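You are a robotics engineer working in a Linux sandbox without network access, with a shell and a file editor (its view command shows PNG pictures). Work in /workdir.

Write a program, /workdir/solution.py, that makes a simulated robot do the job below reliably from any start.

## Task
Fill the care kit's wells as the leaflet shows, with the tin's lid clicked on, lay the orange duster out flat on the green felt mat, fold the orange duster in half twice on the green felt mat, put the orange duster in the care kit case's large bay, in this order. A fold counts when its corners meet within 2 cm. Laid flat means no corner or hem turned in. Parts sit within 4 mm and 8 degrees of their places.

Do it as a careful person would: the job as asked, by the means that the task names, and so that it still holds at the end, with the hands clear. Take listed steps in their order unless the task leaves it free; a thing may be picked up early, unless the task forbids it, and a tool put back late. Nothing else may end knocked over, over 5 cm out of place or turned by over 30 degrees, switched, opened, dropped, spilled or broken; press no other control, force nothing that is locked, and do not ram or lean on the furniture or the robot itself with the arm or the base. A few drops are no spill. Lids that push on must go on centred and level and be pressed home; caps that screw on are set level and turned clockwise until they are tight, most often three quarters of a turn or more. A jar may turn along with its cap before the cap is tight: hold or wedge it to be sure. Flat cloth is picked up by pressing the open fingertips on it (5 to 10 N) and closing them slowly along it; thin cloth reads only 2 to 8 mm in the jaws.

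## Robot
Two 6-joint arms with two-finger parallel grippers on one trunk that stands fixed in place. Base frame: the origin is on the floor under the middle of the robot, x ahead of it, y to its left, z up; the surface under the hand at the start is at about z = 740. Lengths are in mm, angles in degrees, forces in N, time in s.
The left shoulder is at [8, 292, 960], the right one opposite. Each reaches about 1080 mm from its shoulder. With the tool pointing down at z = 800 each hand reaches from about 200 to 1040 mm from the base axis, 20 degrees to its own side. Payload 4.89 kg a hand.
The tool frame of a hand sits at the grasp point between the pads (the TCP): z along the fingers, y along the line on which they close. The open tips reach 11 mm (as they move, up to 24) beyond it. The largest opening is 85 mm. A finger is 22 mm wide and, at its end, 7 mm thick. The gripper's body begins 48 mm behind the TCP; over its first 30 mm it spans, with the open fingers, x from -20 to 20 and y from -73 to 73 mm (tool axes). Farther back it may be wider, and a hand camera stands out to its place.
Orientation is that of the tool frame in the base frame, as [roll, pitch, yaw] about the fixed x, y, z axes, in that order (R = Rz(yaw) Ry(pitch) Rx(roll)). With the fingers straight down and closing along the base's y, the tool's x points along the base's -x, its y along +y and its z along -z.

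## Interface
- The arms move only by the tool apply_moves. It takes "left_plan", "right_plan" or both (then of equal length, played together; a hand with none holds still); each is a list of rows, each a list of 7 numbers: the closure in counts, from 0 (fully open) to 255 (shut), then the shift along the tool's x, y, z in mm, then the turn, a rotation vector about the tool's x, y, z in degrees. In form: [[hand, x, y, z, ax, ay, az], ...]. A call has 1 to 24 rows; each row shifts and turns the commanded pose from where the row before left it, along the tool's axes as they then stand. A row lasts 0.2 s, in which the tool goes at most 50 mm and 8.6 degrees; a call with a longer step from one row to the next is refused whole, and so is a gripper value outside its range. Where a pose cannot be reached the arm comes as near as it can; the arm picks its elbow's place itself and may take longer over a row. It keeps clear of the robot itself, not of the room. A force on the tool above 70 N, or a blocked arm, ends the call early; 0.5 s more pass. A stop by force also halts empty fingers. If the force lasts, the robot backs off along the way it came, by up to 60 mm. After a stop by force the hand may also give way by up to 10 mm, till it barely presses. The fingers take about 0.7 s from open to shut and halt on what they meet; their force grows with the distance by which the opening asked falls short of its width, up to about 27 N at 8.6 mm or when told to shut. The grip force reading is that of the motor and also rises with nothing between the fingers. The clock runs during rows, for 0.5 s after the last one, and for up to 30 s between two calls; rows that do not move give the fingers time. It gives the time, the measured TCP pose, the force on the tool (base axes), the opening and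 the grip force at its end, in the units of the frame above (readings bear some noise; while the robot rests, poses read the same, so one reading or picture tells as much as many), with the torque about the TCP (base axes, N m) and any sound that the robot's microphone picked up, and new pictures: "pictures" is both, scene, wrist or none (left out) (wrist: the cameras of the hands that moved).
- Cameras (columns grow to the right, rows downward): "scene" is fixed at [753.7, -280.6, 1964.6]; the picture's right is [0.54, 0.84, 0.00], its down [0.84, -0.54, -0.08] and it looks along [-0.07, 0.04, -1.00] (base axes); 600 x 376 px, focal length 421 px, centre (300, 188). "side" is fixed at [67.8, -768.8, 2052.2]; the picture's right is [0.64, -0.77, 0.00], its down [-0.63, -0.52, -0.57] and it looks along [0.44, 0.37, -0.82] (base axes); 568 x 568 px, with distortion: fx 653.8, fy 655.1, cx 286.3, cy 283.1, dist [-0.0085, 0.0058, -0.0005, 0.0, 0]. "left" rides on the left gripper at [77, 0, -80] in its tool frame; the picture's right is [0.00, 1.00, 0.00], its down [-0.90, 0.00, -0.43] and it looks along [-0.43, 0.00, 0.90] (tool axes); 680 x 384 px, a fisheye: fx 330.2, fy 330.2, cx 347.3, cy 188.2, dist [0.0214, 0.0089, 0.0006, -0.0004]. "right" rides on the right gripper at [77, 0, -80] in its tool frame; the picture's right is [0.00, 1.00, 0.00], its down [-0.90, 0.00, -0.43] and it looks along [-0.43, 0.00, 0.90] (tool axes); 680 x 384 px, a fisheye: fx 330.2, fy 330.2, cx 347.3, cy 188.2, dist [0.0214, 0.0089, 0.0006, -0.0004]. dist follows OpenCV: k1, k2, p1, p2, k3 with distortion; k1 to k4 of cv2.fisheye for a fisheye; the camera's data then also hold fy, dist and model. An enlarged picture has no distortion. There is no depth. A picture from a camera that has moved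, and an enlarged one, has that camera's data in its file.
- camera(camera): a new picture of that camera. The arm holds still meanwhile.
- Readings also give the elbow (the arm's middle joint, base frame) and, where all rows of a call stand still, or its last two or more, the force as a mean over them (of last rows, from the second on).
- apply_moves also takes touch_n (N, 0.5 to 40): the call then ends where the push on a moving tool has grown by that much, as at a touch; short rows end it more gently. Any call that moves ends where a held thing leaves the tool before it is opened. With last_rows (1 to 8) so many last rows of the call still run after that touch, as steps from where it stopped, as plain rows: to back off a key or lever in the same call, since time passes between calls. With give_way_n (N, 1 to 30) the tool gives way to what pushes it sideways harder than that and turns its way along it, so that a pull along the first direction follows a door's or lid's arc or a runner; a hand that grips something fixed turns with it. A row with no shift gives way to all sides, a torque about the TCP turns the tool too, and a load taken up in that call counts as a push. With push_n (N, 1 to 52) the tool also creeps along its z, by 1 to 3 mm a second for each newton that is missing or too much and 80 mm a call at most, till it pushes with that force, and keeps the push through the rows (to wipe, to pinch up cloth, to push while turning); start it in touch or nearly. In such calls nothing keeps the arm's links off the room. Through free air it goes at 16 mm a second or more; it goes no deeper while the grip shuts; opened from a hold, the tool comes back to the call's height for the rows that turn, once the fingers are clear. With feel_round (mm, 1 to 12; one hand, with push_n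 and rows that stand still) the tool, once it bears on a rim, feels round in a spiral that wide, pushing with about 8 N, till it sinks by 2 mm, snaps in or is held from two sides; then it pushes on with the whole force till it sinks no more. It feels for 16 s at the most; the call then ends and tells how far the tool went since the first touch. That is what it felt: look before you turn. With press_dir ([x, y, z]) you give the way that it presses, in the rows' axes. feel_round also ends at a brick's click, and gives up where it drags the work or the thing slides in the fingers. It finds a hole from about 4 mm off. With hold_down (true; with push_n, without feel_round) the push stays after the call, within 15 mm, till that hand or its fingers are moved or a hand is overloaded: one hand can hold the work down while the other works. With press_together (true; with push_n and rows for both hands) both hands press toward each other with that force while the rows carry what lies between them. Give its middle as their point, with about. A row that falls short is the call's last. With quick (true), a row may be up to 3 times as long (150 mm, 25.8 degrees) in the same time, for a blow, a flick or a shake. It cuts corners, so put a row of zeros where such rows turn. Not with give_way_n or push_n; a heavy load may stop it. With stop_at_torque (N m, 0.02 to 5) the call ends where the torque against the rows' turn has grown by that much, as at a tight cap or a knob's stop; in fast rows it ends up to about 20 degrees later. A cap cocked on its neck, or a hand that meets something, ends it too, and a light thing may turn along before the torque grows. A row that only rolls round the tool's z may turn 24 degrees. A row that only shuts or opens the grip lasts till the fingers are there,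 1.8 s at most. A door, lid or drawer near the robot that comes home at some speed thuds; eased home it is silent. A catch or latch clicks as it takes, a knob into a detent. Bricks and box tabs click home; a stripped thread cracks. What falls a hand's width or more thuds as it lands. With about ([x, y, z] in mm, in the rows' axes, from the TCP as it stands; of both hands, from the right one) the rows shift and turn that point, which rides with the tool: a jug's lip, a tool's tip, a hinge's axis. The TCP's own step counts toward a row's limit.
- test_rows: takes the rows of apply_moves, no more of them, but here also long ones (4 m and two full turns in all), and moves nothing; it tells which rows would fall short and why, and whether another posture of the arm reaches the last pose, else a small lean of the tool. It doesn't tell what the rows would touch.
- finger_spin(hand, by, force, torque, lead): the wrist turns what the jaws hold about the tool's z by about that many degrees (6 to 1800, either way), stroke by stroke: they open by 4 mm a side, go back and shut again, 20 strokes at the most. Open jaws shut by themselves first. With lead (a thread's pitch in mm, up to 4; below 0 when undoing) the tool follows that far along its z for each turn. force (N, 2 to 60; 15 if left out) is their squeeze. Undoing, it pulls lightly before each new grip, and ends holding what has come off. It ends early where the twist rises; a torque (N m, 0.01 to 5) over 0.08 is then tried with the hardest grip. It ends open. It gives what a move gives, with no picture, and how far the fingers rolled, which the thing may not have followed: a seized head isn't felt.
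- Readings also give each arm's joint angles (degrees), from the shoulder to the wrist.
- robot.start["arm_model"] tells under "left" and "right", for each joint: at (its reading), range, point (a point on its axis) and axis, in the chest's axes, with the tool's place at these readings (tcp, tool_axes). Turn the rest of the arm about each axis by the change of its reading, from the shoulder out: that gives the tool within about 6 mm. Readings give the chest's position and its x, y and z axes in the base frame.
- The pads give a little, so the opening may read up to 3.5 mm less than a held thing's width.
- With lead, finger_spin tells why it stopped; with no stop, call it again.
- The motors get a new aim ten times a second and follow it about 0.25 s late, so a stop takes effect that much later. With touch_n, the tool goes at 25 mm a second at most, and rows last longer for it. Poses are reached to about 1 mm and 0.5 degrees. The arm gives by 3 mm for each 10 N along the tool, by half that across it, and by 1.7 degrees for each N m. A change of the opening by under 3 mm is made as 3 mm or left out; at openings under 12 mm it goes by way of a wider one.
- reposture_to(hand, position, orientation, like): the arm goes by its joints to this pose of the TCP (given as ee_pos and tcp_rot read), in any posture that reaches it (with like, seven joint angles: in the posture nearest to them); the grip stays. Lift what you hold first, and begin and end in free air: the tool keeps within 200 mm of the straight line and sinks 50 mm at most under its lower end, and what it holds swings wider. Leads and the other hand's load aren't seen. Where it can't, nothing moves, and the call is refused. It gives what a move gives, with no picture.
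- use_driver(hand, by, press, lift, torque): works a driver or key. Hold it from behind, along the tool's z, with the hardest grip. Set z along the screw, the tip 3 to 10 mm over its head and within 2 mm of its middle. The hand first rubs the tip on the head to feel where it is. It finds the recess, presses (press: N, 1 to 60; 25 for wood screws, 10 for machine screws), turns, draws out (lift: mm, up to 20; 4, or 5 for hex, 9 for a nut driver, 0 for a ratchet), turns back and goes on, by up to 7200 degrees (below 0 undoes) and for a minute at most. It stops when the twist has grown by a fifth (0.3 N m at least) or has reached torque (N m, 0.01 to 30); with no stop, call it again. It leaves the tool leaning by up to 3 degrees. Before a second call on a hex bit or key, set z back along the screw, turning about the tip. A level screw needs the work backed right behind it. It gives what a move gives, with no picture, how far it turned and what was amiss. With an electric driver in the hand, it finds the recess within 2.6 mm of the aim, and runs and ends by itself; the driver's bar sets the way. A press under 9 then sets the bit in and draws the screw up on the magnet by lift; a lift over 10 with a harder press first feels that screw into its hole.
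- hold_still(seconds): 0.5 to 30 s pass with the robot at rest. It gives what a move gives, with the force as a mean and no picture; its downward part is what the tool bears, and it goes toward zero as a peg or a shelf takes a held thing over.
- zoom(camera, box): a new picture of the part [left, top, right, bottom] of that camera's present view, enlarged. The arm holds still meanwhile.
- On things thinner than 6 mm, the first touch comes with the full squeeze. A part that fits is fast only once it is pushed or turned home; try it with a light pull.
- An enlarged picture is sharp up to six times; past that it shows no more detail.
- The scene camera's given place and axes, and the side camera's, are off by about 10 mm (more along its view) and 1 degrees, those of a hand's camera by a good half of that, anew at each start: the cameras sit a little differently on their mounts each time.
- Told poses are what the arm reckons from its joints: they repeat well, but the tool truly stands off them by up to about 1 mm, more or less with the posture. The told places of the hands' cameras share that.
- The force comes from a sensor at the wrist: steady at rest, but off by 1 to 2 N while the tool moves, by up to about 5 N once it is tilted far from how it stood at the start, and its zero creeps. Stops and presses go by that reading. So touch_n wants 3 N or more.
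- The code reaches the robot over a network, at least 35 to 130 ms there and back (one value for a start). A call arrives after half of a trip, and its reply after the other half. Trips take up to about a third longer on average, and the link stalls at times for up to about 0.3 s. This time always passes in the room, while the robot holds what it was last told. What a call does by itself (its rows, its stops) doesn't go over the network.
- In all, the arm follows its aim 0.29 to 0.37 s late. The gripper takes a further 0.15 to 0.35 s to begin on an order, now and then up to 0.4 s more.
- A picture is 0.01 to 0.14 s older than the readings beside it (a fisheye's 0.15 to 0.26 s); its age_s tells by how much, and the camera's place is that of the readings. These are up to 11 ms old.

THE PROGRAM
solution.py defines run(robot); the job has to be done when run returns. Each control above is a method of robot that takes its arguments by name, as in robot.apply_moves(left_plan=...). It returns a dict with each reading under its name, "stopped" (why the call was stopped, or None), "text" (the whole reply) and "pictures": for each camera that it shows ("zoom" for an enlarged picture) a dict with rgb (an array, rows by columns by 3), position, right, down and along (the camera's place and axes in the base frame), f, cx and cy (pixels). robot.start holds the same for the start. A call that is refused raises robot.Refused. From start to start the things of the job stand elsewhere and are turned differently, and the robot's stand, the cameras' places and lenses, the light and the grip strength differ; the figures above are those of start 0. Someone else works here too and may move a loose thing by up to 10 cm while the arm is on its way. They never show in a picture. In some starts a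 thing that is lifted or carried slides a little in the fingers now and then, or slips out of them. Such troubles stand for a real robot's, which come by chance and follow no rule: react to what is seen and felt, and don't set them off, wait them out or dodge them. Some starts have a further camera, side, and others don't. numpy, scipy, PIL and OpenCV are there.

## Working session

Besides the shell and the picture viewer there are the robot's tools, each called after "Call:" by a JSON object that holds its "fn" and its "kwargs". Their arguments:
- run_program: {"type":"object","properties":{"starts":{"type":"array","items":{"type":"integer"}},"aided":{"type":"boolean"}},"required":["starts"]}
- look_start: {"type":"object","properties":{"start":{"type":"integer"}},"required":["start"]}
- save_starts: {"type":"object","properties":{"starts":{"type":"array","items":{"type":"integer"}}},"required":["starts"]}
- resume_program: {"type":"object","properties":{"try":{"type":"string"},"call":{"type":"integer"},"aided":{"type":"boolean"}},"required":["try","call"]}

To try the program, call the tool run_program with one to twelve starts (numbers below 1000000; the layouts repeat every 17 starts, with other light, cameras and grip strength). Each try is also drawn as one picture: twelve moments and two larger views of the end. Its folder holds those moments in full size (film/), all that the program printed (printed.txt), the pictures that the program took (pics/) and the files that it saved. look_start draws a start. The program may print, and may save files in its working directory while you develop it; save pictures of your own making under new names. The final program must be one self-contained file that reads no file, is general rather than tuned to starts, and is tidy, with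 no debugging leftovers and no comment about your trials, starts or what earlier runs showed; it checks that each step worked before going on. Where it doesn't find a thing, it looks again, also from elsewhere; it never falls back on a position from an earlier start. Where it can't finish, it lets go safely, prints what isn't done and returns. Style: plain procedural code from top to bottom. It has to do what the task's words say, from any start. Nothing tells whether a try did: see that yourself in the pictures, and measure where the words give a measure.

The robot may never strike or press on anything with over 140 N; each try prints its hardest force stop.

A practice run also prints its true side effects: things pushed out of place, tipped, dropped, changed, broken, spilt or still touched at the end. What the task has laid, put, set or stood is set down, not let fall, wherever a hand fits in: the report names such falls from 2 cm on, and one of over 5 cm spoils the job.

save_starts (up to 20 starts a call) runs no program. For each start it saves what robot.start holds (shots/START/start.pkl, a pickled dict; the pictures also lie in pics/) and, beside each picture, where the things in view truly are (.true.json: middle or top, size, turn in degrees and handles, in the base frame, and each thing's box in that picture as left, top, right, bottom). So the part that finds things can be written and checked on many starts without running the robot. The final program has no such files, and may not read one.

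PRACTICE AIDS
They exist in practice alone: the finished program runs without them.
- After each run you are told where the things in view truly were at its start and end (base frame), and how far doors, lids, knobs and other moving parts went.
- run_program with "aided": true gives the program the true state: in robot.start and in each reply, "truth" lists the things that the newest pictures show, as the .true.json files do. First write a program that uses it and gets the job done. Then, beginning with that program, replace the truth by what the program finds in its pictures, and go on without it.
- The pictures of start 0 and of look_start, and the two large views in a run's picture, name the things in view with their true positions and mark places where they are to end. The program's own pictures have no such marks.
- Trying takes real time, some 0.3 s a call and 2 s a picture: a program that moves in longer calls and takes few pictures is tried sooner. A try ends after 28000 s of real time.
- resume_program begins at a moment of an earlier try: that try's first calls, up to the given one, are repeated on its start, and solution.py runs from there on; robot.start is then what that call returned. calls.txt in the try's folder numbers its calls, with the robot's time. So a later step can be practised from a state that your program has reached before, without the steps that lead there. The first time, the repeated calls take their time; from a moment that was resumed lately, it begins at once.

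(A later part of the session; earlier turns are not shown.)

```bash
cd /workdir/dev; cat p3_mat.py p4_parts.py
```

```text
# ---------------------------------------------------------------- seeing the mat and the case

TABLE, MAT_TOP, MAT_HALF = 740.0, 742.0, 184.8
# The case in its own axes: x across it, y from the wells toward the large bay, z up from its underside.
FLOOR, FOAM, RIM = 6.0, 20.0, 26.0
INSERT = (0.0, -87.7, 88.0, 74.9)
BAY = (0.0, 78.0, 87.0, 83.0)
WELLS = {"tin": (-52.6, -124.4, 27, 27), "brush": (37.0, -132.8, 41, 16.5), "slicker": (34.3, -86.9, 43, 12),
         "eraser": (22.5, -40.3, 10, 20), "dauber": (65.2, -39.4, 15.4, 15.4), "dye": (-19.3, -40.9, 14.4, 14.4),
         "oil": (-64.3, -54.7, 16.9, 16.9)}


def colours(picture):
    """The picture with its colour cast and exposure evened out, so that the table is mid grey."""
    gain = W["gain"].get(picture["camera"], np.ones(3) / 255)
    return cv2.GaussianBlur(picture["rgb"].astype(np.float32), (3, 3), 0.6) * gain.astype(np.float32)


def greenness(rgb):
    return (rgb[..., 1] - np.maximum(rgb[..., 0], rgb[..., 2])) / (rgb[..., 1] + 0.05)


def placed(place, points):
    """Points of a thing in the base frame; its place is x, y, z and yaw."""
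    return place[:3] + np.asarray(points, float) @ spin(UP, place[3]).T


def rectangle(box, z, spacing):
    """Points along the sides of a level rectangle (middle x, y and half sizes), and the outward direction at each."""
    points, outward = [], []
    for side in range(4):
        out, across = heading(90 * side), heading(90 * side + 90)
        depth, length = box[2 + side % 2], box[3 - side % 2] - 3
        for place in np.linspace(-length, length, int(2 * length / spacing) + 2):
            points.append(vec(box[0], box[1], z) + depth * out + place * across)
            outward.append(out)
    return np.array(points), np.array(outward)


def outline(thing, picture):
    """A thing's edges in its own axes, their outward directions, and a picture that gets darker across them."""
    rgb = colours(picture)
    if thing == "mat":
        return *rectangle((0, 0, MAT_HALF, MAT_HALF), 0, 6), 2 * np.maximum(-0.02, greenness(rgb)) * rgb[..., 1]
    points, outward = rectangle(INSERT, FOAM, 4)
    eye = (picture["position"] - W["case"][:3]) @ spin(UP, W["case"][3])
    points[np.sum((eye - points) * outward, 1) > 0, 2] = RIM
    wells = [rectangle(box, FOAM, 4) for name, box in WELLS.items() if name not in W["filled"]]
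    points, outward = (np.vstack(both) for both in zip((points, outward), *wells))
    return points, outward, -np.log(rgb[..., 0] + 0.03)


def find_edges(picture, feature, points, outward, reach):
    """Where the feature falls most steeply across an outline: which points, their pixels and normals."""
    middle = project(picture, points)
    tangent = project(picture, points + np.cross(UP, outward)) - middle
    normal = tangent[:, ::-1] * (1, -1) / np.maximum(np.linalg.norm(tangent, axis=1, keepdims=True), 1e-9)
    normal *= np.sign(np.sum(normal * (project(picture, points + outward) - middle), 1, keepdims=True))
    steps = np.arange(-reach - 2, reach + 2.1, 0.5)
    pixels = middle[:, None] + steps[:, None] * normal[:, None]
    profile = sample(feature, pixels)
    fall = profile[:, :-6] - profile[:, 6:]
    rows, best = np.arange(len(points)), fall[:, 1:-1].argmax(1) + 1
    before, peak, after = (fall[rows, best + k] for k in (-1, 0, 1))
    place = steps[best + 3] + 0.25 * (after - before) / np.maximum(2 * peak - before - after, 1e-6)
    good = (peak > 0.08) & (peak >= np.maximum(before, after)) & in_view(picture, pixels[rows, best + 3])
    return good, (middle + place[:, None] * normal)[good], normal[good]


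def fit_outlines(sights, reaches, remount=False):
    """Fits the places of the mat and the case, and on request the camera's mount, to their edges.

    A sight is a thing's name and a picture. Returns the share of the edges in view that fit."""
    hand = sights[0][1]["camera"]
    start = np.concatenate([W["mount"].get(hand, np.zeros(6)), W["mat place"], W["case"]])
    spread = np.concatenate([vec(8, 8, 8, 1, 1, 1) * remount, (30, 30, 0, 2), (4, 4, 0.5, 2)])
    slots = {"mat": slice(6, 10), "case": slice(10, 14)}
    models = [outline(thing, picture) for thing, picture in sights]

    def misses(change):
        values = start + change * spread
        return np.concatenate([change] + [
            np.sum((project(picture, placed(values[slots[thing]], model[0][good]), values[:6]) - pixels) * normal, 1)
            for (thing, picture), model, (good, pixels, normal) in zip(sights, models, edges)])

    change, values = np.zeros(14), start
    for reach in reaches:
        edges, in_sight = [], 0
        for (thing, picture), (points, outward, feature) in zip(sights, models):
            points, outward = placed(values[slots[thing]], points), outward @ spin(UP, values[slots[thing]][3]).T
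            edges.append(find_edges(picture, feature, points, outward, reach))
            in_sight += in_view(picture, project(picture, points)).sum()
        change = least_squares(misses, change, loss="cauchy", f_scale=max(0.4, reach / 8), max_nfev=20).x
        values = start + change * spread
        W["mount"][hand] = values[:6]
    W["mat place"], W["case"] = values[slots["mat"]], values[slots["case"]]
    W["mat"] = W["mat place"][:3]
    return np.sum(np.abs(misses(change)[14:]) < 1.2) / max(in_sight, 60)


def top_view(pictures, cells, feature):
    """The mean over the pictures of a feature at these points, and whether any of them shows the point."""
    total, views = 0.0, 0
    for picture in pictures:
        pixels = project(picture, cells)
        seen = in_view(picture, pixels)
        total, views = total + seen * sample(feature(picture).astype(np.float32), pixels), views + seen
    return total / np.maximum(views, 1), views > 0


def search_mat(pictures):
    """The middle of the green square that these pictures show, or None."""
    cells = grid(vec(700, 0, MAT_TOP), (600, 800), 8.0)
    green = np.minimum(1.0, 1.5 * top_view(pictures, cells, lambda picture: greenness(colours(picture)) > 0.14)[0])
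    side = int(2 * MAT_HALF / 8)
    inside = cv2.blur(green, (side, side))
    score = 2 * inside * side ** 2 - cv2.blur(green, (side + 8, side + 8)) * (side + 8) ** 2
    best = np.unravel_index(score.argmax(), score.shape)
    return cells[best] if inside[best] > 0.45 else None


def balance(camera, pictures):
    """Takes a camera's colour cast and exposure from the table round the mat."""
    points = W["mat"] + rectangle((0, 0, MAT_HALF + 20, MAT_HALF + 20), 0, 8)[0]
    table = np.vstack([sample(p["rgb"], project(p, points))[in_view(p, project(p, points))] for p in pictures])
    grey = table[np.ptp(table, axis=1) < 0.3 * table.max(1)]
    if len(grey) > 20:
        W["gain"][camera] = 0.5 / np.median(grey, 0)


def search_case(pictures):
    """The place of the dark insert with the light bay beside it, or None."""
    def contrast(picture):
        rgb = colours(picture)
        dark = (rgb.max(-1) < 0.4) & (rgb[..., 0] > rgb[..., 1]) & (rgb[..., 1] - rgb[..., 2] < 0.045)
        return 1.0 * dark - ((rgb[..., 1] > 0.4) & (rgb[..., 1] > 1.15 * rgb[..., 2]) & (rgb[..., 0] > rgb[..., 1]))

    cells = grid(at_height(W["mat"] - (0, 330, 0), TABLE + FOAM), (360, 420), 4.0)
    view = top_view(pictures, cells, contrast)[0].astype(np.float32)
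    best = (0.0, None)
    for yaw in range(0, 360, 4):
        x, y, _ = np.moveaxis(grid(np.zeros(3), 196, 4.0) @ spin(UP, yaw), -1, 0)
        insert = (np.abs(x) < INSERT[2]) & (np.abs(y - INSERT[1]) < INSERT[3])
        pattern = np.float32(2.0 * insert - ((np.abs(x) < 95) & (np.abs(y) < 169)))
        score = cv2.filter2D(view, -1, pattern, borderType=cv2.BORDER_CONSTANT) / np.abs(pattern).sum()
        peak = np.unravel_index(score.argmax(), score.shape)
        if score[peak] > best[0]:
            best = (score[peak], vec(*cells[peak][:2], TABLE, yaw))
    W['dbg']=best[0]
    return best[1] if best[0] > 0.4 else None


# ---------------------------------------------------------------- seeing the parts

# Redness, yellowness and lightness of each colour, and how much each of them varies.
PALETTE = {
    "table": (0, 0, 0, 0.012, 0.012, 0.35), "mat": (-0.11, 0.08, -0.3, 0.015, 0.012, 0.2),
    "duster": (0.21, 0.15, -0.1, 0.045, 0.03, 0.45), "floor": (0.14, 0.09, -0.4, 0.03, 0.02, 0.4),
    "pine": (0.08, 0.13, 0.35, 0.03, 0.03, 0.25),
    "steel": (0.01, 0.015, -0.3, 0.02, 0.02, 0.5), "wax": (0.05, 0.17, 0.3, 0.03, 0.045, 0.17),
    "shade": (-0.08, 0.06, -1.0, 0.05, 0.035, 0.35), "green": (-0.13, 0.09, -0.3, 0.03, 0.022, 0.25),
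    "print": (-0.05, 0.04, 0.15, 0.03, 0.02, 0.25), "bristles": (0.02, 0.015, -1.65, 0.03, 0.02, 0.4),
    "rosewood": (0.235, 0.07, -0.25, 0.05, 0.018, 0.35), "ebony": (0.08, 0.025, -0.95, 0.02, 0.012, 0.3, 0.035, 0, -0.3, 0.013, 0.012, 0.25),
    "band": (0.08, 0.08, 0.05, 0.022, 0.028, 0.28), "shadow": (0, 0, -0.7, 0.013, 0.013, 0.3),
    "blue": (-0.11, -0.15, -0.2, 0.03, 0.035, 0.45), "wool": (0.025, 0.04, -0.35, 0.02, 0.02, 0.35),
    "beech": (0.1, 0.11, -0.05, 0.03, 0.022, 0.35), "red": (0.35, 0.02, -0.8, 0.11, 0.02, 0.3),
    "label": (0.025, 0.04, -0.1, 0.02, 0.02, 0.35), "black": (0.01, -0.01, -0.75, 0.015, 0.015, 0.5),
    "amber": (0.13, 0.24, -0.15, 0.035, 0.05, 0.35), "white": (0.005, -0.005, 0.55, 0.015, 0.02, 0.18),
}
SURROUNDINGS = ("table", "shadow", "mat", "duster", "floor")

# Each shape is a stack of layers: colour, bottom, top, half length at the bottom and at the top, and
# for those that are not round also half width and place along the length.
SHAPES = {
    "tin": [("steel", 0, 23, 26, 26), ("steel", 23, 30, 24.5, 24.5), ("wax", 30, 30, 23.3, 23.3)],
    "lid": [("shade", 0, 9, 26.2, 26.2), ("green", 9, 9, 26, 26), ("print", 9, 9, 21.2, 21.2),
            ("green", 9, 9, 19.6, 19.6), ("print", 9, 9, 14, 14)],
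    "brush": [("bristles", 0, 15.5, 40, 40, 15.5, 0), ("rosewood", 16, 30, 40, 39.5, 15.3, 0)],
    "slicker": [("ebony", 1, 27, 42, 42, 11, 0)] + [("band", 27, 28, 1.7, 1.7, 11.2, 14 * k) for k in range(-2, 3)],
    "eraser": [("blue", 0, 33.5, 19, 19, 9, 0)],
    "dauber": [("wool", 0, 12, 14.3, 14.3), ("beech", 12, 20, 13.3, 13), ("beech", 20, 26, 13, 9),
               ("beech", 26, 49, 8.5, 9.5)],
    "dye": [("red", 0, 16, 13.5, 13.5), ("label", 16, 38, 13.7, 13.7), ("red", 38, 46, 13.5, 13.5),
            ("red", 46, 54, 13.5, 8), ("black", 55, 68, 10.3, 10.2)],
    "oil": [("amber", 0, 19, 16, 16), ("label", 19, 43, 16.2, 16.2), ("amber", 43, 53, 16, 16),
            ("amber", 53, 61, 16, 8.5), ("white", 62.5, 76, 10.5, 10.4)],
}
HALLMARKS = {"tin": {"wax": 30}, "lid": {"print": 9, "green": 9}, "brush": {"rosewood": 26},
             "slicker": {"ebony": 24, "band": 27}, "eraser": {"blue": 26}, "dauber": {"beech": 30},
             "dye": {"red": 46}, "oil": {"amber": 52}}


def likeness(picture, colour):
    """The probability density of each pixel's tint under a colour of the palette."""
    known = picture.setdefault("likeness", {})
    if not known:
        rgb = colours(picture)
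        total = rgb.sum(-1) + 0.15
        known["tints"] = np.dstack([(rgb[..., 0] - rgb[..., 1]) / total, (rgb[..., 1] - rgb[..., 2]) / total,
                                    np.log(total / 1.65)])
    if colour not in known:
        known[colour] = np.mean([(1 + np.square((known["tints"] - mean) / spread).sum(-1) / 8) ** -5.5 / spread.prod()
                                 for mean, spread in np.float32(PALETTE[colour]).reshape(-1, 2, 3)], 0)
    return known[colour]


def evidence(picture, colour):
    """For each pixel, from -1 to 1: how much more it looks like this colour than like the surroundings."""
    known = picture.setdefault("evidence", {})
    if colour not in known:
        rival = 40 + sum(likeness(picture, name) / (3 if name in SURROUNDINGS else 25) for name in PALETTE if name != colour)
        known[colour] = np.clip(np.log(likeness(picture, colour) / rival) / 3, -1, 1) * (fingers(picture) == 0)
    return known[colour]


def skeleton(name):
    """For each layer of a shape, points round its bottom and its top, in the part's own axes."""
    turn = np.radians(np.arange(7.5, 360, 15))
    ring = np.column_stack([np.cos(turn), np.sin(turn)])
    layers = []
    for _, bottom, top, low, high, *box in SHAPES[name]:
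        cuts = [np.sign(ring) * (half - 1.5, box[0] - 1.5) + 1.5 * ring + (box[1], 0) if box else half * ring
                for half in (low, high)]
        layers.append(np.column_stack([np.vstack(cuts), np.repeat((bottom, top), len(ring))]))
    return np.array(layers)


def is_round(name):
    return len(SHAPES[name][0]) == 5


def window(picture, name, points):
    """What is needed to compare a part with the picture near these points, or None if they are out of view."""
    pixels = project(picture, points.reshape(-1, 3))
    if in_view(picture, pixels).mean() < 0.3:
        return None
    size = np.ptp(pixels, axis=0).max()
    scale = float(np.clip(200 / size, 1.5, 4))
    corner = pixels.min(0) - 0.35 * size
    columns, rows = np.int32((np.ptp(pixels, axis=0) + 0.7 * size) * scale)
    zoom = np.array([[scale, 0, -scale * corner[0]], [0, scale, -scale * corner[1]]])
    maps = [evidence(picture, layer[0]) for layer in SHAPES[name]]
    maps.append(np.maximum(0, np.max([evidence(picture, colour) for colour in HALLMARKS[name]], 0)))
    maps = np.array([cv2.warpAffine(image, zoom, (columns, rows)).ravel() for image in maps])
    return dict(picture=picture, corner=corner, scale=scale, shape=(rows, columns), maps=maps)


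def agreement(view, points):
    """Paints a part's layers, far ones first, and sums the evidence that each finds for its colour."""
    canvas = np.zeros(view["shape"], np.uint8)
    pixels = np.int32((project(view["picture"], points) - view["corner"]) * view["scale"] * 16)
    cv2.polylines(canvas, [cv2.convexHull(pixels.reshape(-1, 2))], True, len(points) + 1, len(canvas) // 10, shift=4)
    rise = unit(points[0, -1] - points[0, points.shape[1] // 2 - 1])
    for layer in range(len(points))[::1 if (view["picture"]["position"] - points[-1].mean(0)) @ rise > 0 else -1]:
        cv2.fillConvexPoly(canvas, cv2.convexHull(pixels[layer]), layer + 1, shift=4)
    covered = np.flatnonzero(canvas)
    layers = canvas.ravel()[covered] - 1
    areas = np.bincount(layers, minlength=len(points) + 1) + 1
    means = np.bincount(layers, view["maps"][layers, covered], len(points) + 1) / areas
    return np.average(means[:-1], weights=np.sqrt(areas[:-1])) - means[-1]


def fit_part(name, pictures, foot, axes, freedoms, first=4.0, last=0.2):
    """Shifts and turns a part along the given freedoms till it agrees best with the pictures.

    A freedom is a shift in mm and a rotation vector in degrees. Returns the score, the foot and the axes."""
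    bones = skeleton(name)
    views = [view for view in (window(p, name, foot + bones @ axes.T) for p in pictures) if view]
    if not views:
        return -1.0, foot, axes

    def score(place, turn):
        return np.mean([agreement(view, place + bones @ turn.T) for view in views])

    best, step = score(foot, axes), first
    while step >= last:
        before = best
        for freedom, way in itertools.product(np.array(freedoms, float), (step, -step)):
            place, turn = foot + way * freedom[:3], spin(freedom[3:], way) @ axes
            value = score(place, turn)
            if value > best:
                best, foot, axes = value, place, turn
        if best == before:
            step /= 2
    return best, foot, axes


def sliding(name):
    return [(1, 0, 0, 0, 0, 0), (0, 1, 0, 0, 0, 0)] + ([] if is_round(name) else [(0, 0, 0, 0, 0, 2)])


def on_mat(point, margin=0.0):
    return np.abs(point - W["mat"])[..., :2].max(-1) < MAT_HALF + margin


def on_table(point, margin=0.0):
    """Whether a place lies on the open part of the table: past its near edge and short of the leaflet."""
    ahead, left = np.moveaxis(point - W["mat"], -1, 0)[:2]
    return (ahead > margin - 222) & (left < 600 - margin) & ((ahead < 88 - margin) | (left < 205 - margin))


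def grounded(point):
    return at_height(point, MAT_TOP if on_mat(point) else TABLE)


def search_part(name, pictures, centre, half):
    """The best match for an upright part in a stretch of the table: score, foot and axes."""
    votes = 1.0
    for colour, height in HALLMARKS[name].items():
        cells = grid(at_height(centre, TABLE + height), half, 3.0)
        view = top_view(pictures, cells, lambda picture: np.maximum(evidence(picture, colour), 0))[0]
        votes = votes * cv2.GaussianBlur(view, (0, 0), SHAPES[name][0][3] / 8 + 1)
    votes = votes * on_table(cells)
    peaks = np.argwhere((votes == ndimage.maximum_filter(votes, 11)) & (votes > 0.15 * votes.max()))
    matches = [(-1.0, centre, np.eye(3))]
    for peak in sorted(map(tuple, peaks), key=lambda peak: -votes[peak])[:5]:
        tries = [fit_part(name, pictures, grounded(cells[peak]), spin(UP, yaw), sliding(name), 7, 3)
                 for yaw in ([0] if is_round(name) else range(0, 180, 30))]
        _, foot, axes = max(tries, key=lambda match: match[0])
        along = [(*axes[:, 0], 0, 0, 0)]
        matches.append(fit_part(name, pictures, grounded(foot), axes, along + sliding(name), 14, 0.8))
    W['dbg']=sorted([(round(float(m[0]),2),m[1]) for m in matches],key=lambda m:-m[0])
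    return max(matches, key=lambda match: match[0])
```

```bash
cd /workdir/dev; cat p5_kit.py p6_cloth.py x9.py dbg.py
```

```text
# ---------------------------------------------------------------- getting to know the table

SIDE = {"left": 1, "right": -1}
CRUISE = 900.0


def beside_mat(ahead, left, z):
    return at_height(W["mat"] + (ahead, left, 0), z)


def look(hand, point, yaw=0.0, pitch=0.0):
    go(hand, point, yaw, pitch, rest=1)
    return take(hand)


def rise(hand, z=CRUISE):
    point = W["aim"][hand][0]
    if point[2] < z - 1:
        go(hand, at_height(point, z))


def park(hand):
    rise(hand)
    go(hand, vec(min(W["mat"][0] - 130, 640), W["mat"][1] + SIDE[hand] * 420, 960), 0)


def calibrate(hand):
    """Looks at the mat from four sides and fits the hand camera's mount to it."""
    for attempt in range(3):
        back = 40 * attempt
        pictures = [look(hand, beside_mat(ahead - back, SIDE[hand] * aside, z), SIDE[hand] * yaw)
                    for ahead, aside, z, yaw in ((-70, 20, 1060, 0), (-60, 110, 960, 80), (-110, 120, 900, 0),
                                                 (-60, 110, 960, -80))]
        balance(hand, pictures)
        if fit_outlines([("mat", picture) for picture in pictures], (36, 14, 5, 3), remount=True) > 0.35:
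            return pictures
    raise Unfinished(f"the {hand} camera doesn't make out the mat's edges")


def find_mat(robot):
    pictures = [dict(picture, camera=camera, gap=85) for camera, picture in robot.start["pictures"].items()]
    for left in (300, 0, -300, None):
        middle = search_mat(pictures)
        if middle is not None:
            W["mat"], W["mat place"] = middle, vec(*middle, 0)
            return
        if left is not None:
            glide({hand: [(vec(560, left + SIDE[hand] * 250, 1100), down(0))] for hand in HANDS}, rest=1)
            pictures = [take(camera) for camera in ("scene", *HANDS)]
    raise Unfinished("the green mat isn't found")


def case_point(x, y, z):
    return placed(W["case"], (x, y, z))


def nearest_yaw(hand, point, yaw, period=180.0):
    """Of the yaws that close the fingers along the same line, the one that is easiest on the wrist."""
    middle = azimuth(hand, point)
    return middle + wrap(yaw - middle, period)


def find_case():
    """Searches the table to the right of the mat for the case, and fits its place closely."""
    pictures = []
    for ahead, left in ((-30, -340), (-110, -250), (-110, -480), (-110, 0)):
        pictures.append(look("right", beside_mat(ahead, left, 1040)))
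        place = search_case(pictures)
        if place is not None:
            W["case"] = place
            fit_outlines([("case", pictures[-1])], (12, 6, 3))
            if fit_outlines([("case", look_into_case(0))], (14, 6, 3)) > 0.4:
                return
    raise Unfinished("the case isn't found")


def look_into_case(turn):
    point = case_point(0, INSERT[1], 140)
    return look("right", point, nearest_yaw("right", point, W["case"][3], 90) + turn)


def duster_cells(pictures, z=750.0, cell=4.0):
    """The level cells round the mat, and which of them the duster covers."""
    cells = grid(beside_mat(-20, 60, z), (260, 400), cell)
    orange = top_view(pictures, cells, lambda picture: evidence(picture, "duster") > 0)[0] > 0.5
    labels, count = ndimage.label(ndimage.binary_opening(orange & on_table(cells, -15), iterations=2))
    if not count:
        return cells, labels > 0
    return cells, ndimage.binary_fill_holes(labels == 1 + np.argmax(np.bincount(labels.ravel())[1:]))


def survey():
    """Looks over the table with the left hand; notes where the duster and the loose parts are."""
    rise("left")
    pictures = [look("left", beside_mat(ahead, left, 950)) for ahead, left in
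                ((-110, 60), (-130, 200), (-10, 280), (-130, 380), (-30, 480))]
    cells, covered = duster_cells(pictures)
    W["duster"] = cells[covered]
    W["parts"] = {}
    for name in SHAPES:
        if name not in W["filled"]:
            score, foot, axes = search_part(name, pictures, beside_mat(-20, 200, TABLE), (210, 400))
            note("survey", name, score, foot)
            if score > -0.15:
                W["parts"][name] = (foot, axes)


# ---------------------------------------------------------------- picking up and setting down

# Where each part is gripped: its width there, and the height of the fingertips over its foot.
GRIPS = {"tin": (49, 23.5), "lid": (52, 1.2), "brush": (31, 17), "slicker": (22, 16.5), "eraser": (18, 17),
         "dauber": (19, 29), "dye": (27, 28), "oil": (32, 32)}


def obstacles(without=None):
    """Points on the leaflet and the loose parts, which the gripper has to keep clear of."""
    leaflet = [beside_mat(85 + 0.73 * up, left, TABLE + up) for up in range(0, 270, 10) for left in range(200, 640, 10)]
    parts = [foot + skeleton(name).reshape(-1, 3) @ axes.T for name, (foot, axes) in W["parts"].items() if name != without]
    return np.vstack([leaflet, *parts])


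def clearance(tips, yaw, opening, points):
    """The least level distance from these points to an upright gripper with its fingertips at this place."""
    ahead, aside, up = ((points - tips) @ spin(UP, yaw)).T
    blocks = ((-3, -11, 11, opening / 2 + 8), (16, -13, 13, opening / 2 + 16), (38, -20, 20, opening / 2 + 34),
              (72, -45, 45, 60), (72, -105, 0, 25))
    return min(np.hypot(np.maximum(0, np.maximum(back - ahead, ahead - front)),
                        np.maximum(0, np.abs(aside) - half))[up > level].min(initial=99)
               for level, back, front, half in blocks)


def grip_yaw(hand, name):
    """The yaw at which the hand best takes a part, and the room that it then has."""
    foot, axes = W["parts"][name]
    width, height = GRIPS[name]
    points = np.vstack([obstacles(name), W["duster"]])
    middle = azimuth(hand, foot)
    yaws = middle + (np.arange(-150, 151, 10) if is_round(name) else wrap(bearing(axes[:, 0]) - middle + vec(0, 180)))
    rooms = [clearance(foot + height * UP, yaw, width + 12, points) for yaw in yaws]
    best = np.argmax([min(room, 15) - abs(yaw - middle) / 30 - 50 * (abs(yaw - middle) > 165)
                      for yaw, room in zip(yaws, rooms)])
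    return yaws[best], rooms[best]


def inspect(hand, name):
    """Looks closely at a part where it was last seen, and follows it if it has moved. Tells whether it is there."""
    for _ in range(3):
        foot = W["parts"][name][0]
        picture = look(hand, at_height(foot, 865), grip_yaw(hand, name)[0])
        score, place, axes = search_part(name, [picture], foot, 130)
        score, place, axes = fit_part(name, [picture], place, axes, sliding(name), 1, 0.1)
        note("inspect", name, score, place)
        if score < 0.05:
            return False
        W["parts"][name] = (place, axes)
        if np.linalg.norm(place - foot) < 20 and abs(grip_yaw(hand, name)[0] - yaw_of(hand)) < 40:
            return True
    return False


def held(hand, name):
    return -5 < gap(hand) - GRIPS[name][0] < 4


def pick(hand, name):
    """Grips a part that has just been inspected, and lifts it. Tells whether the hand holds it."""
    foot = W["parts"][name][0]
    width, height = GRIPS[name]
    yaw, room = grip_yaw(hand, name)
    W["grip"][hand] = counts(width + 12 + np.clip(room - 4, 0, 10))
    point = foot + (height + tip_length(width)) * UP
    above = at_height(point, foot[2] + SHAPES[name][-1][2] + 34)
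    glide({hand: [(at_height(point, 865), down(yaw)), (above, down(yaw))]})
    if not move(hand, point, step=5, touch_n=5, rest=1):
        move(hand, point + point - pose(hand)[0])
        set_jaws(hand, 0, 2)
        if held(hand, name):
            W["hold"] = foot[2] - pose(hand)[0][2]
            note("picked", name, room, pose(hand)[0] - point)
            del W["parts"][name]
            return not carry(hand, foot, yaw) and held(hand, name)
        set_jaws(hand, width + 16)
    note("missed", name)
    rise(hand, 865)
    return False


def carry(hand, foot, yaw):
    """Takes the held part up, over everything else and to a place above this foot point."""
    z = 835 - W["hold"]
    point, axes = W["aim"][hand]
    return glide({hand: [(at_height(point, z), axes), (at_height(foot, z), down(yaw))]}, step=35)


def relay_spot():
    """The roomiest free place on the mat that both hands reach."""
    cells = grid(W["mat"], MAT_HALF - 50, 15.0).reshape(-1, 3)
    cells = np.array([cell for cell in cells if min(slack(hand, at_height(cell, 890), down(0)) for hand in HANDS) > 12])
    rim = placed(W["case"], rectangle((0, 0, 95, 169), RIM, 20)[0])
    points = np.vstack([obstacles(), W["duster"], rim])
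    rooms = np.array([np.linalg.norm((points - cell)[:, :2], axis=1).min() for cell in cells])
    return cells[np.argmax(np.minimum(rooms, 95) + 0.05 * (cells[:, 1] - cells[:, 0]))]


def set_down(hand, name):
    """Stands the held part on a free place from where the right hand can take it."""
    spot = relay_spot()
    yaw = nearest_yaw(hand, spot, 0)
    if not carry(hand, spot, yaw):
        move(hand, spot + (12 - W["hold"]) * UP)
        move(hand, spot - (6 + W["hold"]) * UP, step=2, touch_n=4)
    note("set down", name, pose(hand)[0] - spot + W["hold"] * UP)
    set_jaws(hand, GRIPS[name][0] + 18)
    rise(hand, 865)
    W["parts"][name] = (spot, spin(UP, yaw))


def stands_level(name):
    foot, axes = W["parts"][name]
    rim = foot + skeleton(name)[0] @ axes.T
    return on_mat(rim, -3).all() or not on_mat(rim, 3).any()


def fetch(name):
    """Gets a part into the right hand, by way of the left one where that is needed."""
    for _ in range(8):
        if name not in W["parts"]:
            park("right")
            survey()
            if name not in W["parts"]:
                continue
        direct = slack("right", at_height(W["parts"][name][0], 890), down(0)) > 10
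        hand = "right" if direct else "left"
        if np.linalg.norm(W["aim"][other(hand)][0] - W["parts"][name][0]) < 480:
            park(other(hand))
        W["grip"][hand] = 0.0
        rise(hand, 865)
        if not inspect(hand, name):
            del W["parts"][name]
            continue
        direct = direct and stands_level(name)
        if pick(hand, name):
            if direct:
                return
            set_down(hand, name)
    raise Unfinished(f"the {name} can't be picked up")


# ---------------------------------------------------------------- filling the wells

def seat(name):
    """Where a part's foot belongs, and the yaw at which the hand puts it there."""
    x, y = WELLS["tin" if name == "lid" else name][:2]
    point = case_point(x, y, FLOOR + (23 if name == "lid" else 0))
    return point, nearest_yaw("right", point, W["case"][3] + (90 if name == "eraser" else 0))


def insert(name):
    """Lowers the held part into its well, or the lid onto the tin. Tells whether it went down all the way."""
    hand, depth = "right", 7 if name == "lid" else FOAM - FLOOR
    foot, yaw = seat(name)
    if carry(hand, foot, yaw):
        return False
    picture = look(hand, foot + (depth + 22 - W["hold"]) * UP, yaw)
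    share = fit_outlines([("case", picture)], (10, 4, 2))
    note("hover", name, share, seat(name)[0] - foot, picture)
    foot = seat(name)[0]
    yaw += wrap(seat(name)[1] - yaw, 180)
    for offset in ((0, 0), (1.3, 0), (-1.3, 0), (0, 1.3), (0, -1.3), (1.3, 1.3), (-1.3, 1.3), (-1.3, -1.3), (1.3, -1.3)):
        point = foot + spin(UP, yaw) @ (*offset, -W["hold"])
        move(hand, point + (depth + 4) * UP, down(yaw), rest=1)
        shift(hand, (point - pose(hand)[0]) * (1, 1, 0), rest=1)
        note("above", name, pose(hand)[0] - point)
        move(hand, at_height(W["aim"][hand][0], point[2] - 5), step=2, touch_n=6)
        note("lowered", name, offset, pose(hand)[0] - point)
        if pose(hand)[0][2] - point[2] < (depth + 3 if name == "lid" else 4):
            return True
    return False


def press(hand, newtons, rows=8):
    play({hand: [W["aim"][hand]] * rows}, push_n=newtons)
    note("pressed", newtons, W["reply"]["text"])


def fill(name):
    fetch(name)
    done = insert(name)
    if name == "lid":
        press("right", 25)
    set_jaws("right", GRIPS[name][0] + 7)
    rise("right", 865)
    W["filled"].append(name)
    W["grip"]["right"] = 0.0
    foot, yaw = seat(name)
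    picture = look("right", at_height(foot, 880), yaw)
    share = fit_outlines([("case", picture)], (10, 4, 2))
    foot = seat(name)[0]
    score, place, axes = fit_part(name, [picture], foot, spin(UP, yaw), sliding(name), 2)
    note("filled", name, done, share, score, place - foot, picture)


# ---------------------------------------------------------------- handling the duster

def pinch(hand, spot, yaw, opening=45):
    """Presses the open fingertips on the cloth and closes them along it. Returns the opening."""
    W["grip"][hand] = counts(opening)
    high, low = at_height(spot, 850), at_height(spot, MAT_TOP + tip_length(opening) + 14)
    glide({hand: [(high, reaching(hand, high, yaw)), (low, reaching(hand, low, yaw))]}, step=35)
    shift(hand, -22 * UP, step=4, touch_n=4)
    rows = [[counts(step), 0, 0, 0, 0, 0, 0] for step in (*np.linspace(opening, 14, 5), 0)]
    W["reply"] = W["robot"].apply_moves(**{hand + "_plan": rows}, push_n=7)
    W["grip"][hand], W["aim"][hand] = 255.0, pose(hand)
    return gap(hand)


def move_duster_aside():
    """Lifts the heap straight off the parts that it may cover, and lays it on the mat's right half."""
    heap, points = W["duster"], obstacles()
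    outside = heap[~on_mat(heap)]
    toward = (outside if len(outside) > 30 else heap).mean(0)
    deep = [cell for cell in heap[on_mat(heap, -35)] if np.sum(np.linalg.norm(heap - cell, axis=1) < 26) > 120]
    for spot in sorted(deep, key=lambda cell: np.linalg.norm(cell - toward)):
        yaws = azimuth("right", spot) + vec(0, 30, -30, 60, -60, 90)
        yaws = [yaw for yaw in yaws if clearance(at_height(spot, MAT_TOP), yaw, 50, points) > 12]
        if yaws:
            break
    park("left")
    note("heap pinch", spot - W["mat"], pinch("right", spot, yaws[0], 50))
    ways = [at_height(spot, 1090), beside_mat(-110, -40, 1090), beside_mat(-60, -40, 930), beside_mat(110, -40, 790)]
    go("right", ways[0], step=20)
    glide({"right": [(point, reaching("right", point, yaws[0])) for point in ways[1:]]}, step=35)
    set_jaws("right", 50)
    rise("right")
def run(robot):
    dbegin(robot)
    try:
        find_mat(robot); park('right'); calibrate('left'); park('left')
        pictures=calibrate('right'); find_case()
        q=fit_outlines([('mat',p) for p in pictures]+[('case',look_into_case(t)) for t in (0,-90,90)],(7,4,2,2),True)
        note('case',q,W['case'],truth('care kit case')['centre'],truth('care kit case')['yaw'])
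        park('right'); survey(); move_duster_aside(); park('right'); survey(); topview('moved')
        for name in SHAPES: fill(name)
    except Unfinished as e: log('UNFINISHED',e)
    finally: pickle.dump(W.get('keep'),open('keep.pkl','wb'))


# ---- debug helpers
import time, pickle, json
from PIL import Image
T0=time.time()
LOG=open('log.txt','w')
def log(*a): print(*a,file=LOG,flush=True)
class Spy:
    def __init__(s,robot): s.r=robot; s.start=robot.start; s.Refused=robot.Refused; s.n=0; keep(robot.start)
    def __getattr__(s,name):
        f=getattr(s.r,name)
        def g(**k):
            r=f(**k); s.n+=1; keep(r); return r
        return g
def truth(name): return W['truth'][name]
def keep(r):
    for t in r.get('truth') or []: W.setdefault('truth',{})[t['name']]=t
def dbegin(robot):
    if 'arm_model' not in robot.start: robot.start['arm_model']=pickle.load(open('/workdir/shots/0/start.pkl','rb'))['arm_model']
    begin(Spy(robot))
    W['wide']={c:dict(p,camera=c) for c,p in robot.start['pictures'].items() if c not in HANDS and c!='zoom'}
def save(tag,im):
    W['nsave']=W.get('nsave',0)+1
    Image.fromarray(im).save(f"d{W['nsave']:02d}_{tag}.png")
def enlarge(camera, centre, half):
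    whole = W["wide"][camera]
    pixels = project(whole, grid(centre, half, 2 * half).reshape(-1, 3))
    rows, columns = whole["rgb"].shape[:2]
    low, high = np.maximum(pixels.min(0), 0), np.minimum(pixels.max(0), (columns, rows))
    return take(camera, [*low, *high])
def snap(cam,tag,box=None):
    p=take(cam,box); save(tag,p['rgb']); return p
def topview(tag,cam='scene',half=260):
    c=np.array(truth('green felt mat')['top'])
    p=enlarge(cam,c,half)
    if cam!='scene': save(tag,p['rgb']); return p
    im=sample(p['rgb'],project(p,grid(c,half,1.25)))[::-1,::-1].copy()
    t=truth('orange duster')
    for i,k in enumerate(t['own_corners']):
        q=on_level(p,project(p,k),c[2])
        u,v=(half-(q[1]-c[1]))/1.25,(half-(q[0]-c[0]))/1.25
        cv2.putText(im,str(i),(int(u)-4,int(v)+4),0,0.4,(0,0,255),1)
    save(tag,im); return p
def st(tag=''):
    r=W['reply']
    log(f"[{time.time()-T0:.0f}s/{r['clock']} #{W['robot'].n}] {tag}", (r['stopped'] or '')[:60], *[f"{h[0]}: {np.round(pose(h)[0],1)} gap {gap(h)} F {force(h)}" for h in HANDS])
def cl(tag=''):
    t=truth('orange duster'); c=np.array(t['own_corners'])
    log('   cloth',tag,c.astype(int).tolist(),'open',t['lies_open'],'top',t['top_z'],'sides',np.round(np.linalg.norm(c-np.roll(c,-1,0),axis=1)))
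    return c
FULL=dict(tin='beeswax tin',lid='beeswax tin lid',brush='buffing brush',slicker='edge slicker',eraser='suede eraser',dauber='wool dauber',dye='leather dye bottle',oil='leather oil bottle')
np.set_printoptions(suppress=True,linewidth=200,precision=1)
def note(tag,*a):
    o=[]
    for x in a:
        if isinstance(x,dict): save(tag.replace(' ','')+'_'+str(a[0])[:8],x['rgb']); W.setdefault('keep',[]).append((tag,a[0],{k:v for k,v in x.items() if k not in('likeness','evidence','fingers')},{k:W.get(k) for k in('case','hold','mount','gain','mat')},list(W['filled']),pose(x['camera']) if x['camera'] in HANDS else None))
        elif isinstance(x,np.ndarray) and x.ndim==3 and x.dtype==np.uint8: save(tag.replace(' ',''),x)
        else: o.append(round(float(x),2) if isinstance(x,(float,np.floating)) else x)
    r=W['reply']; t=W.get('truth',{}).get(FULL.get(a[0]) if a and isinstance(a[0],str) else None)
    log(f"[{time.time()-T0:.0f}/{r['clock']:.0f} #{W['robot'].n}]",tag,*o,'|',(r['stopped'] or '')[:50],'| gap',gap('left'),gap('right'),'F',force('right'),'T',r['right_torque'],*(['| true',t['centre'],t['yaw'],t['tilt']] if t and tag in('survey','inspect','hover','filled') else []))
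```

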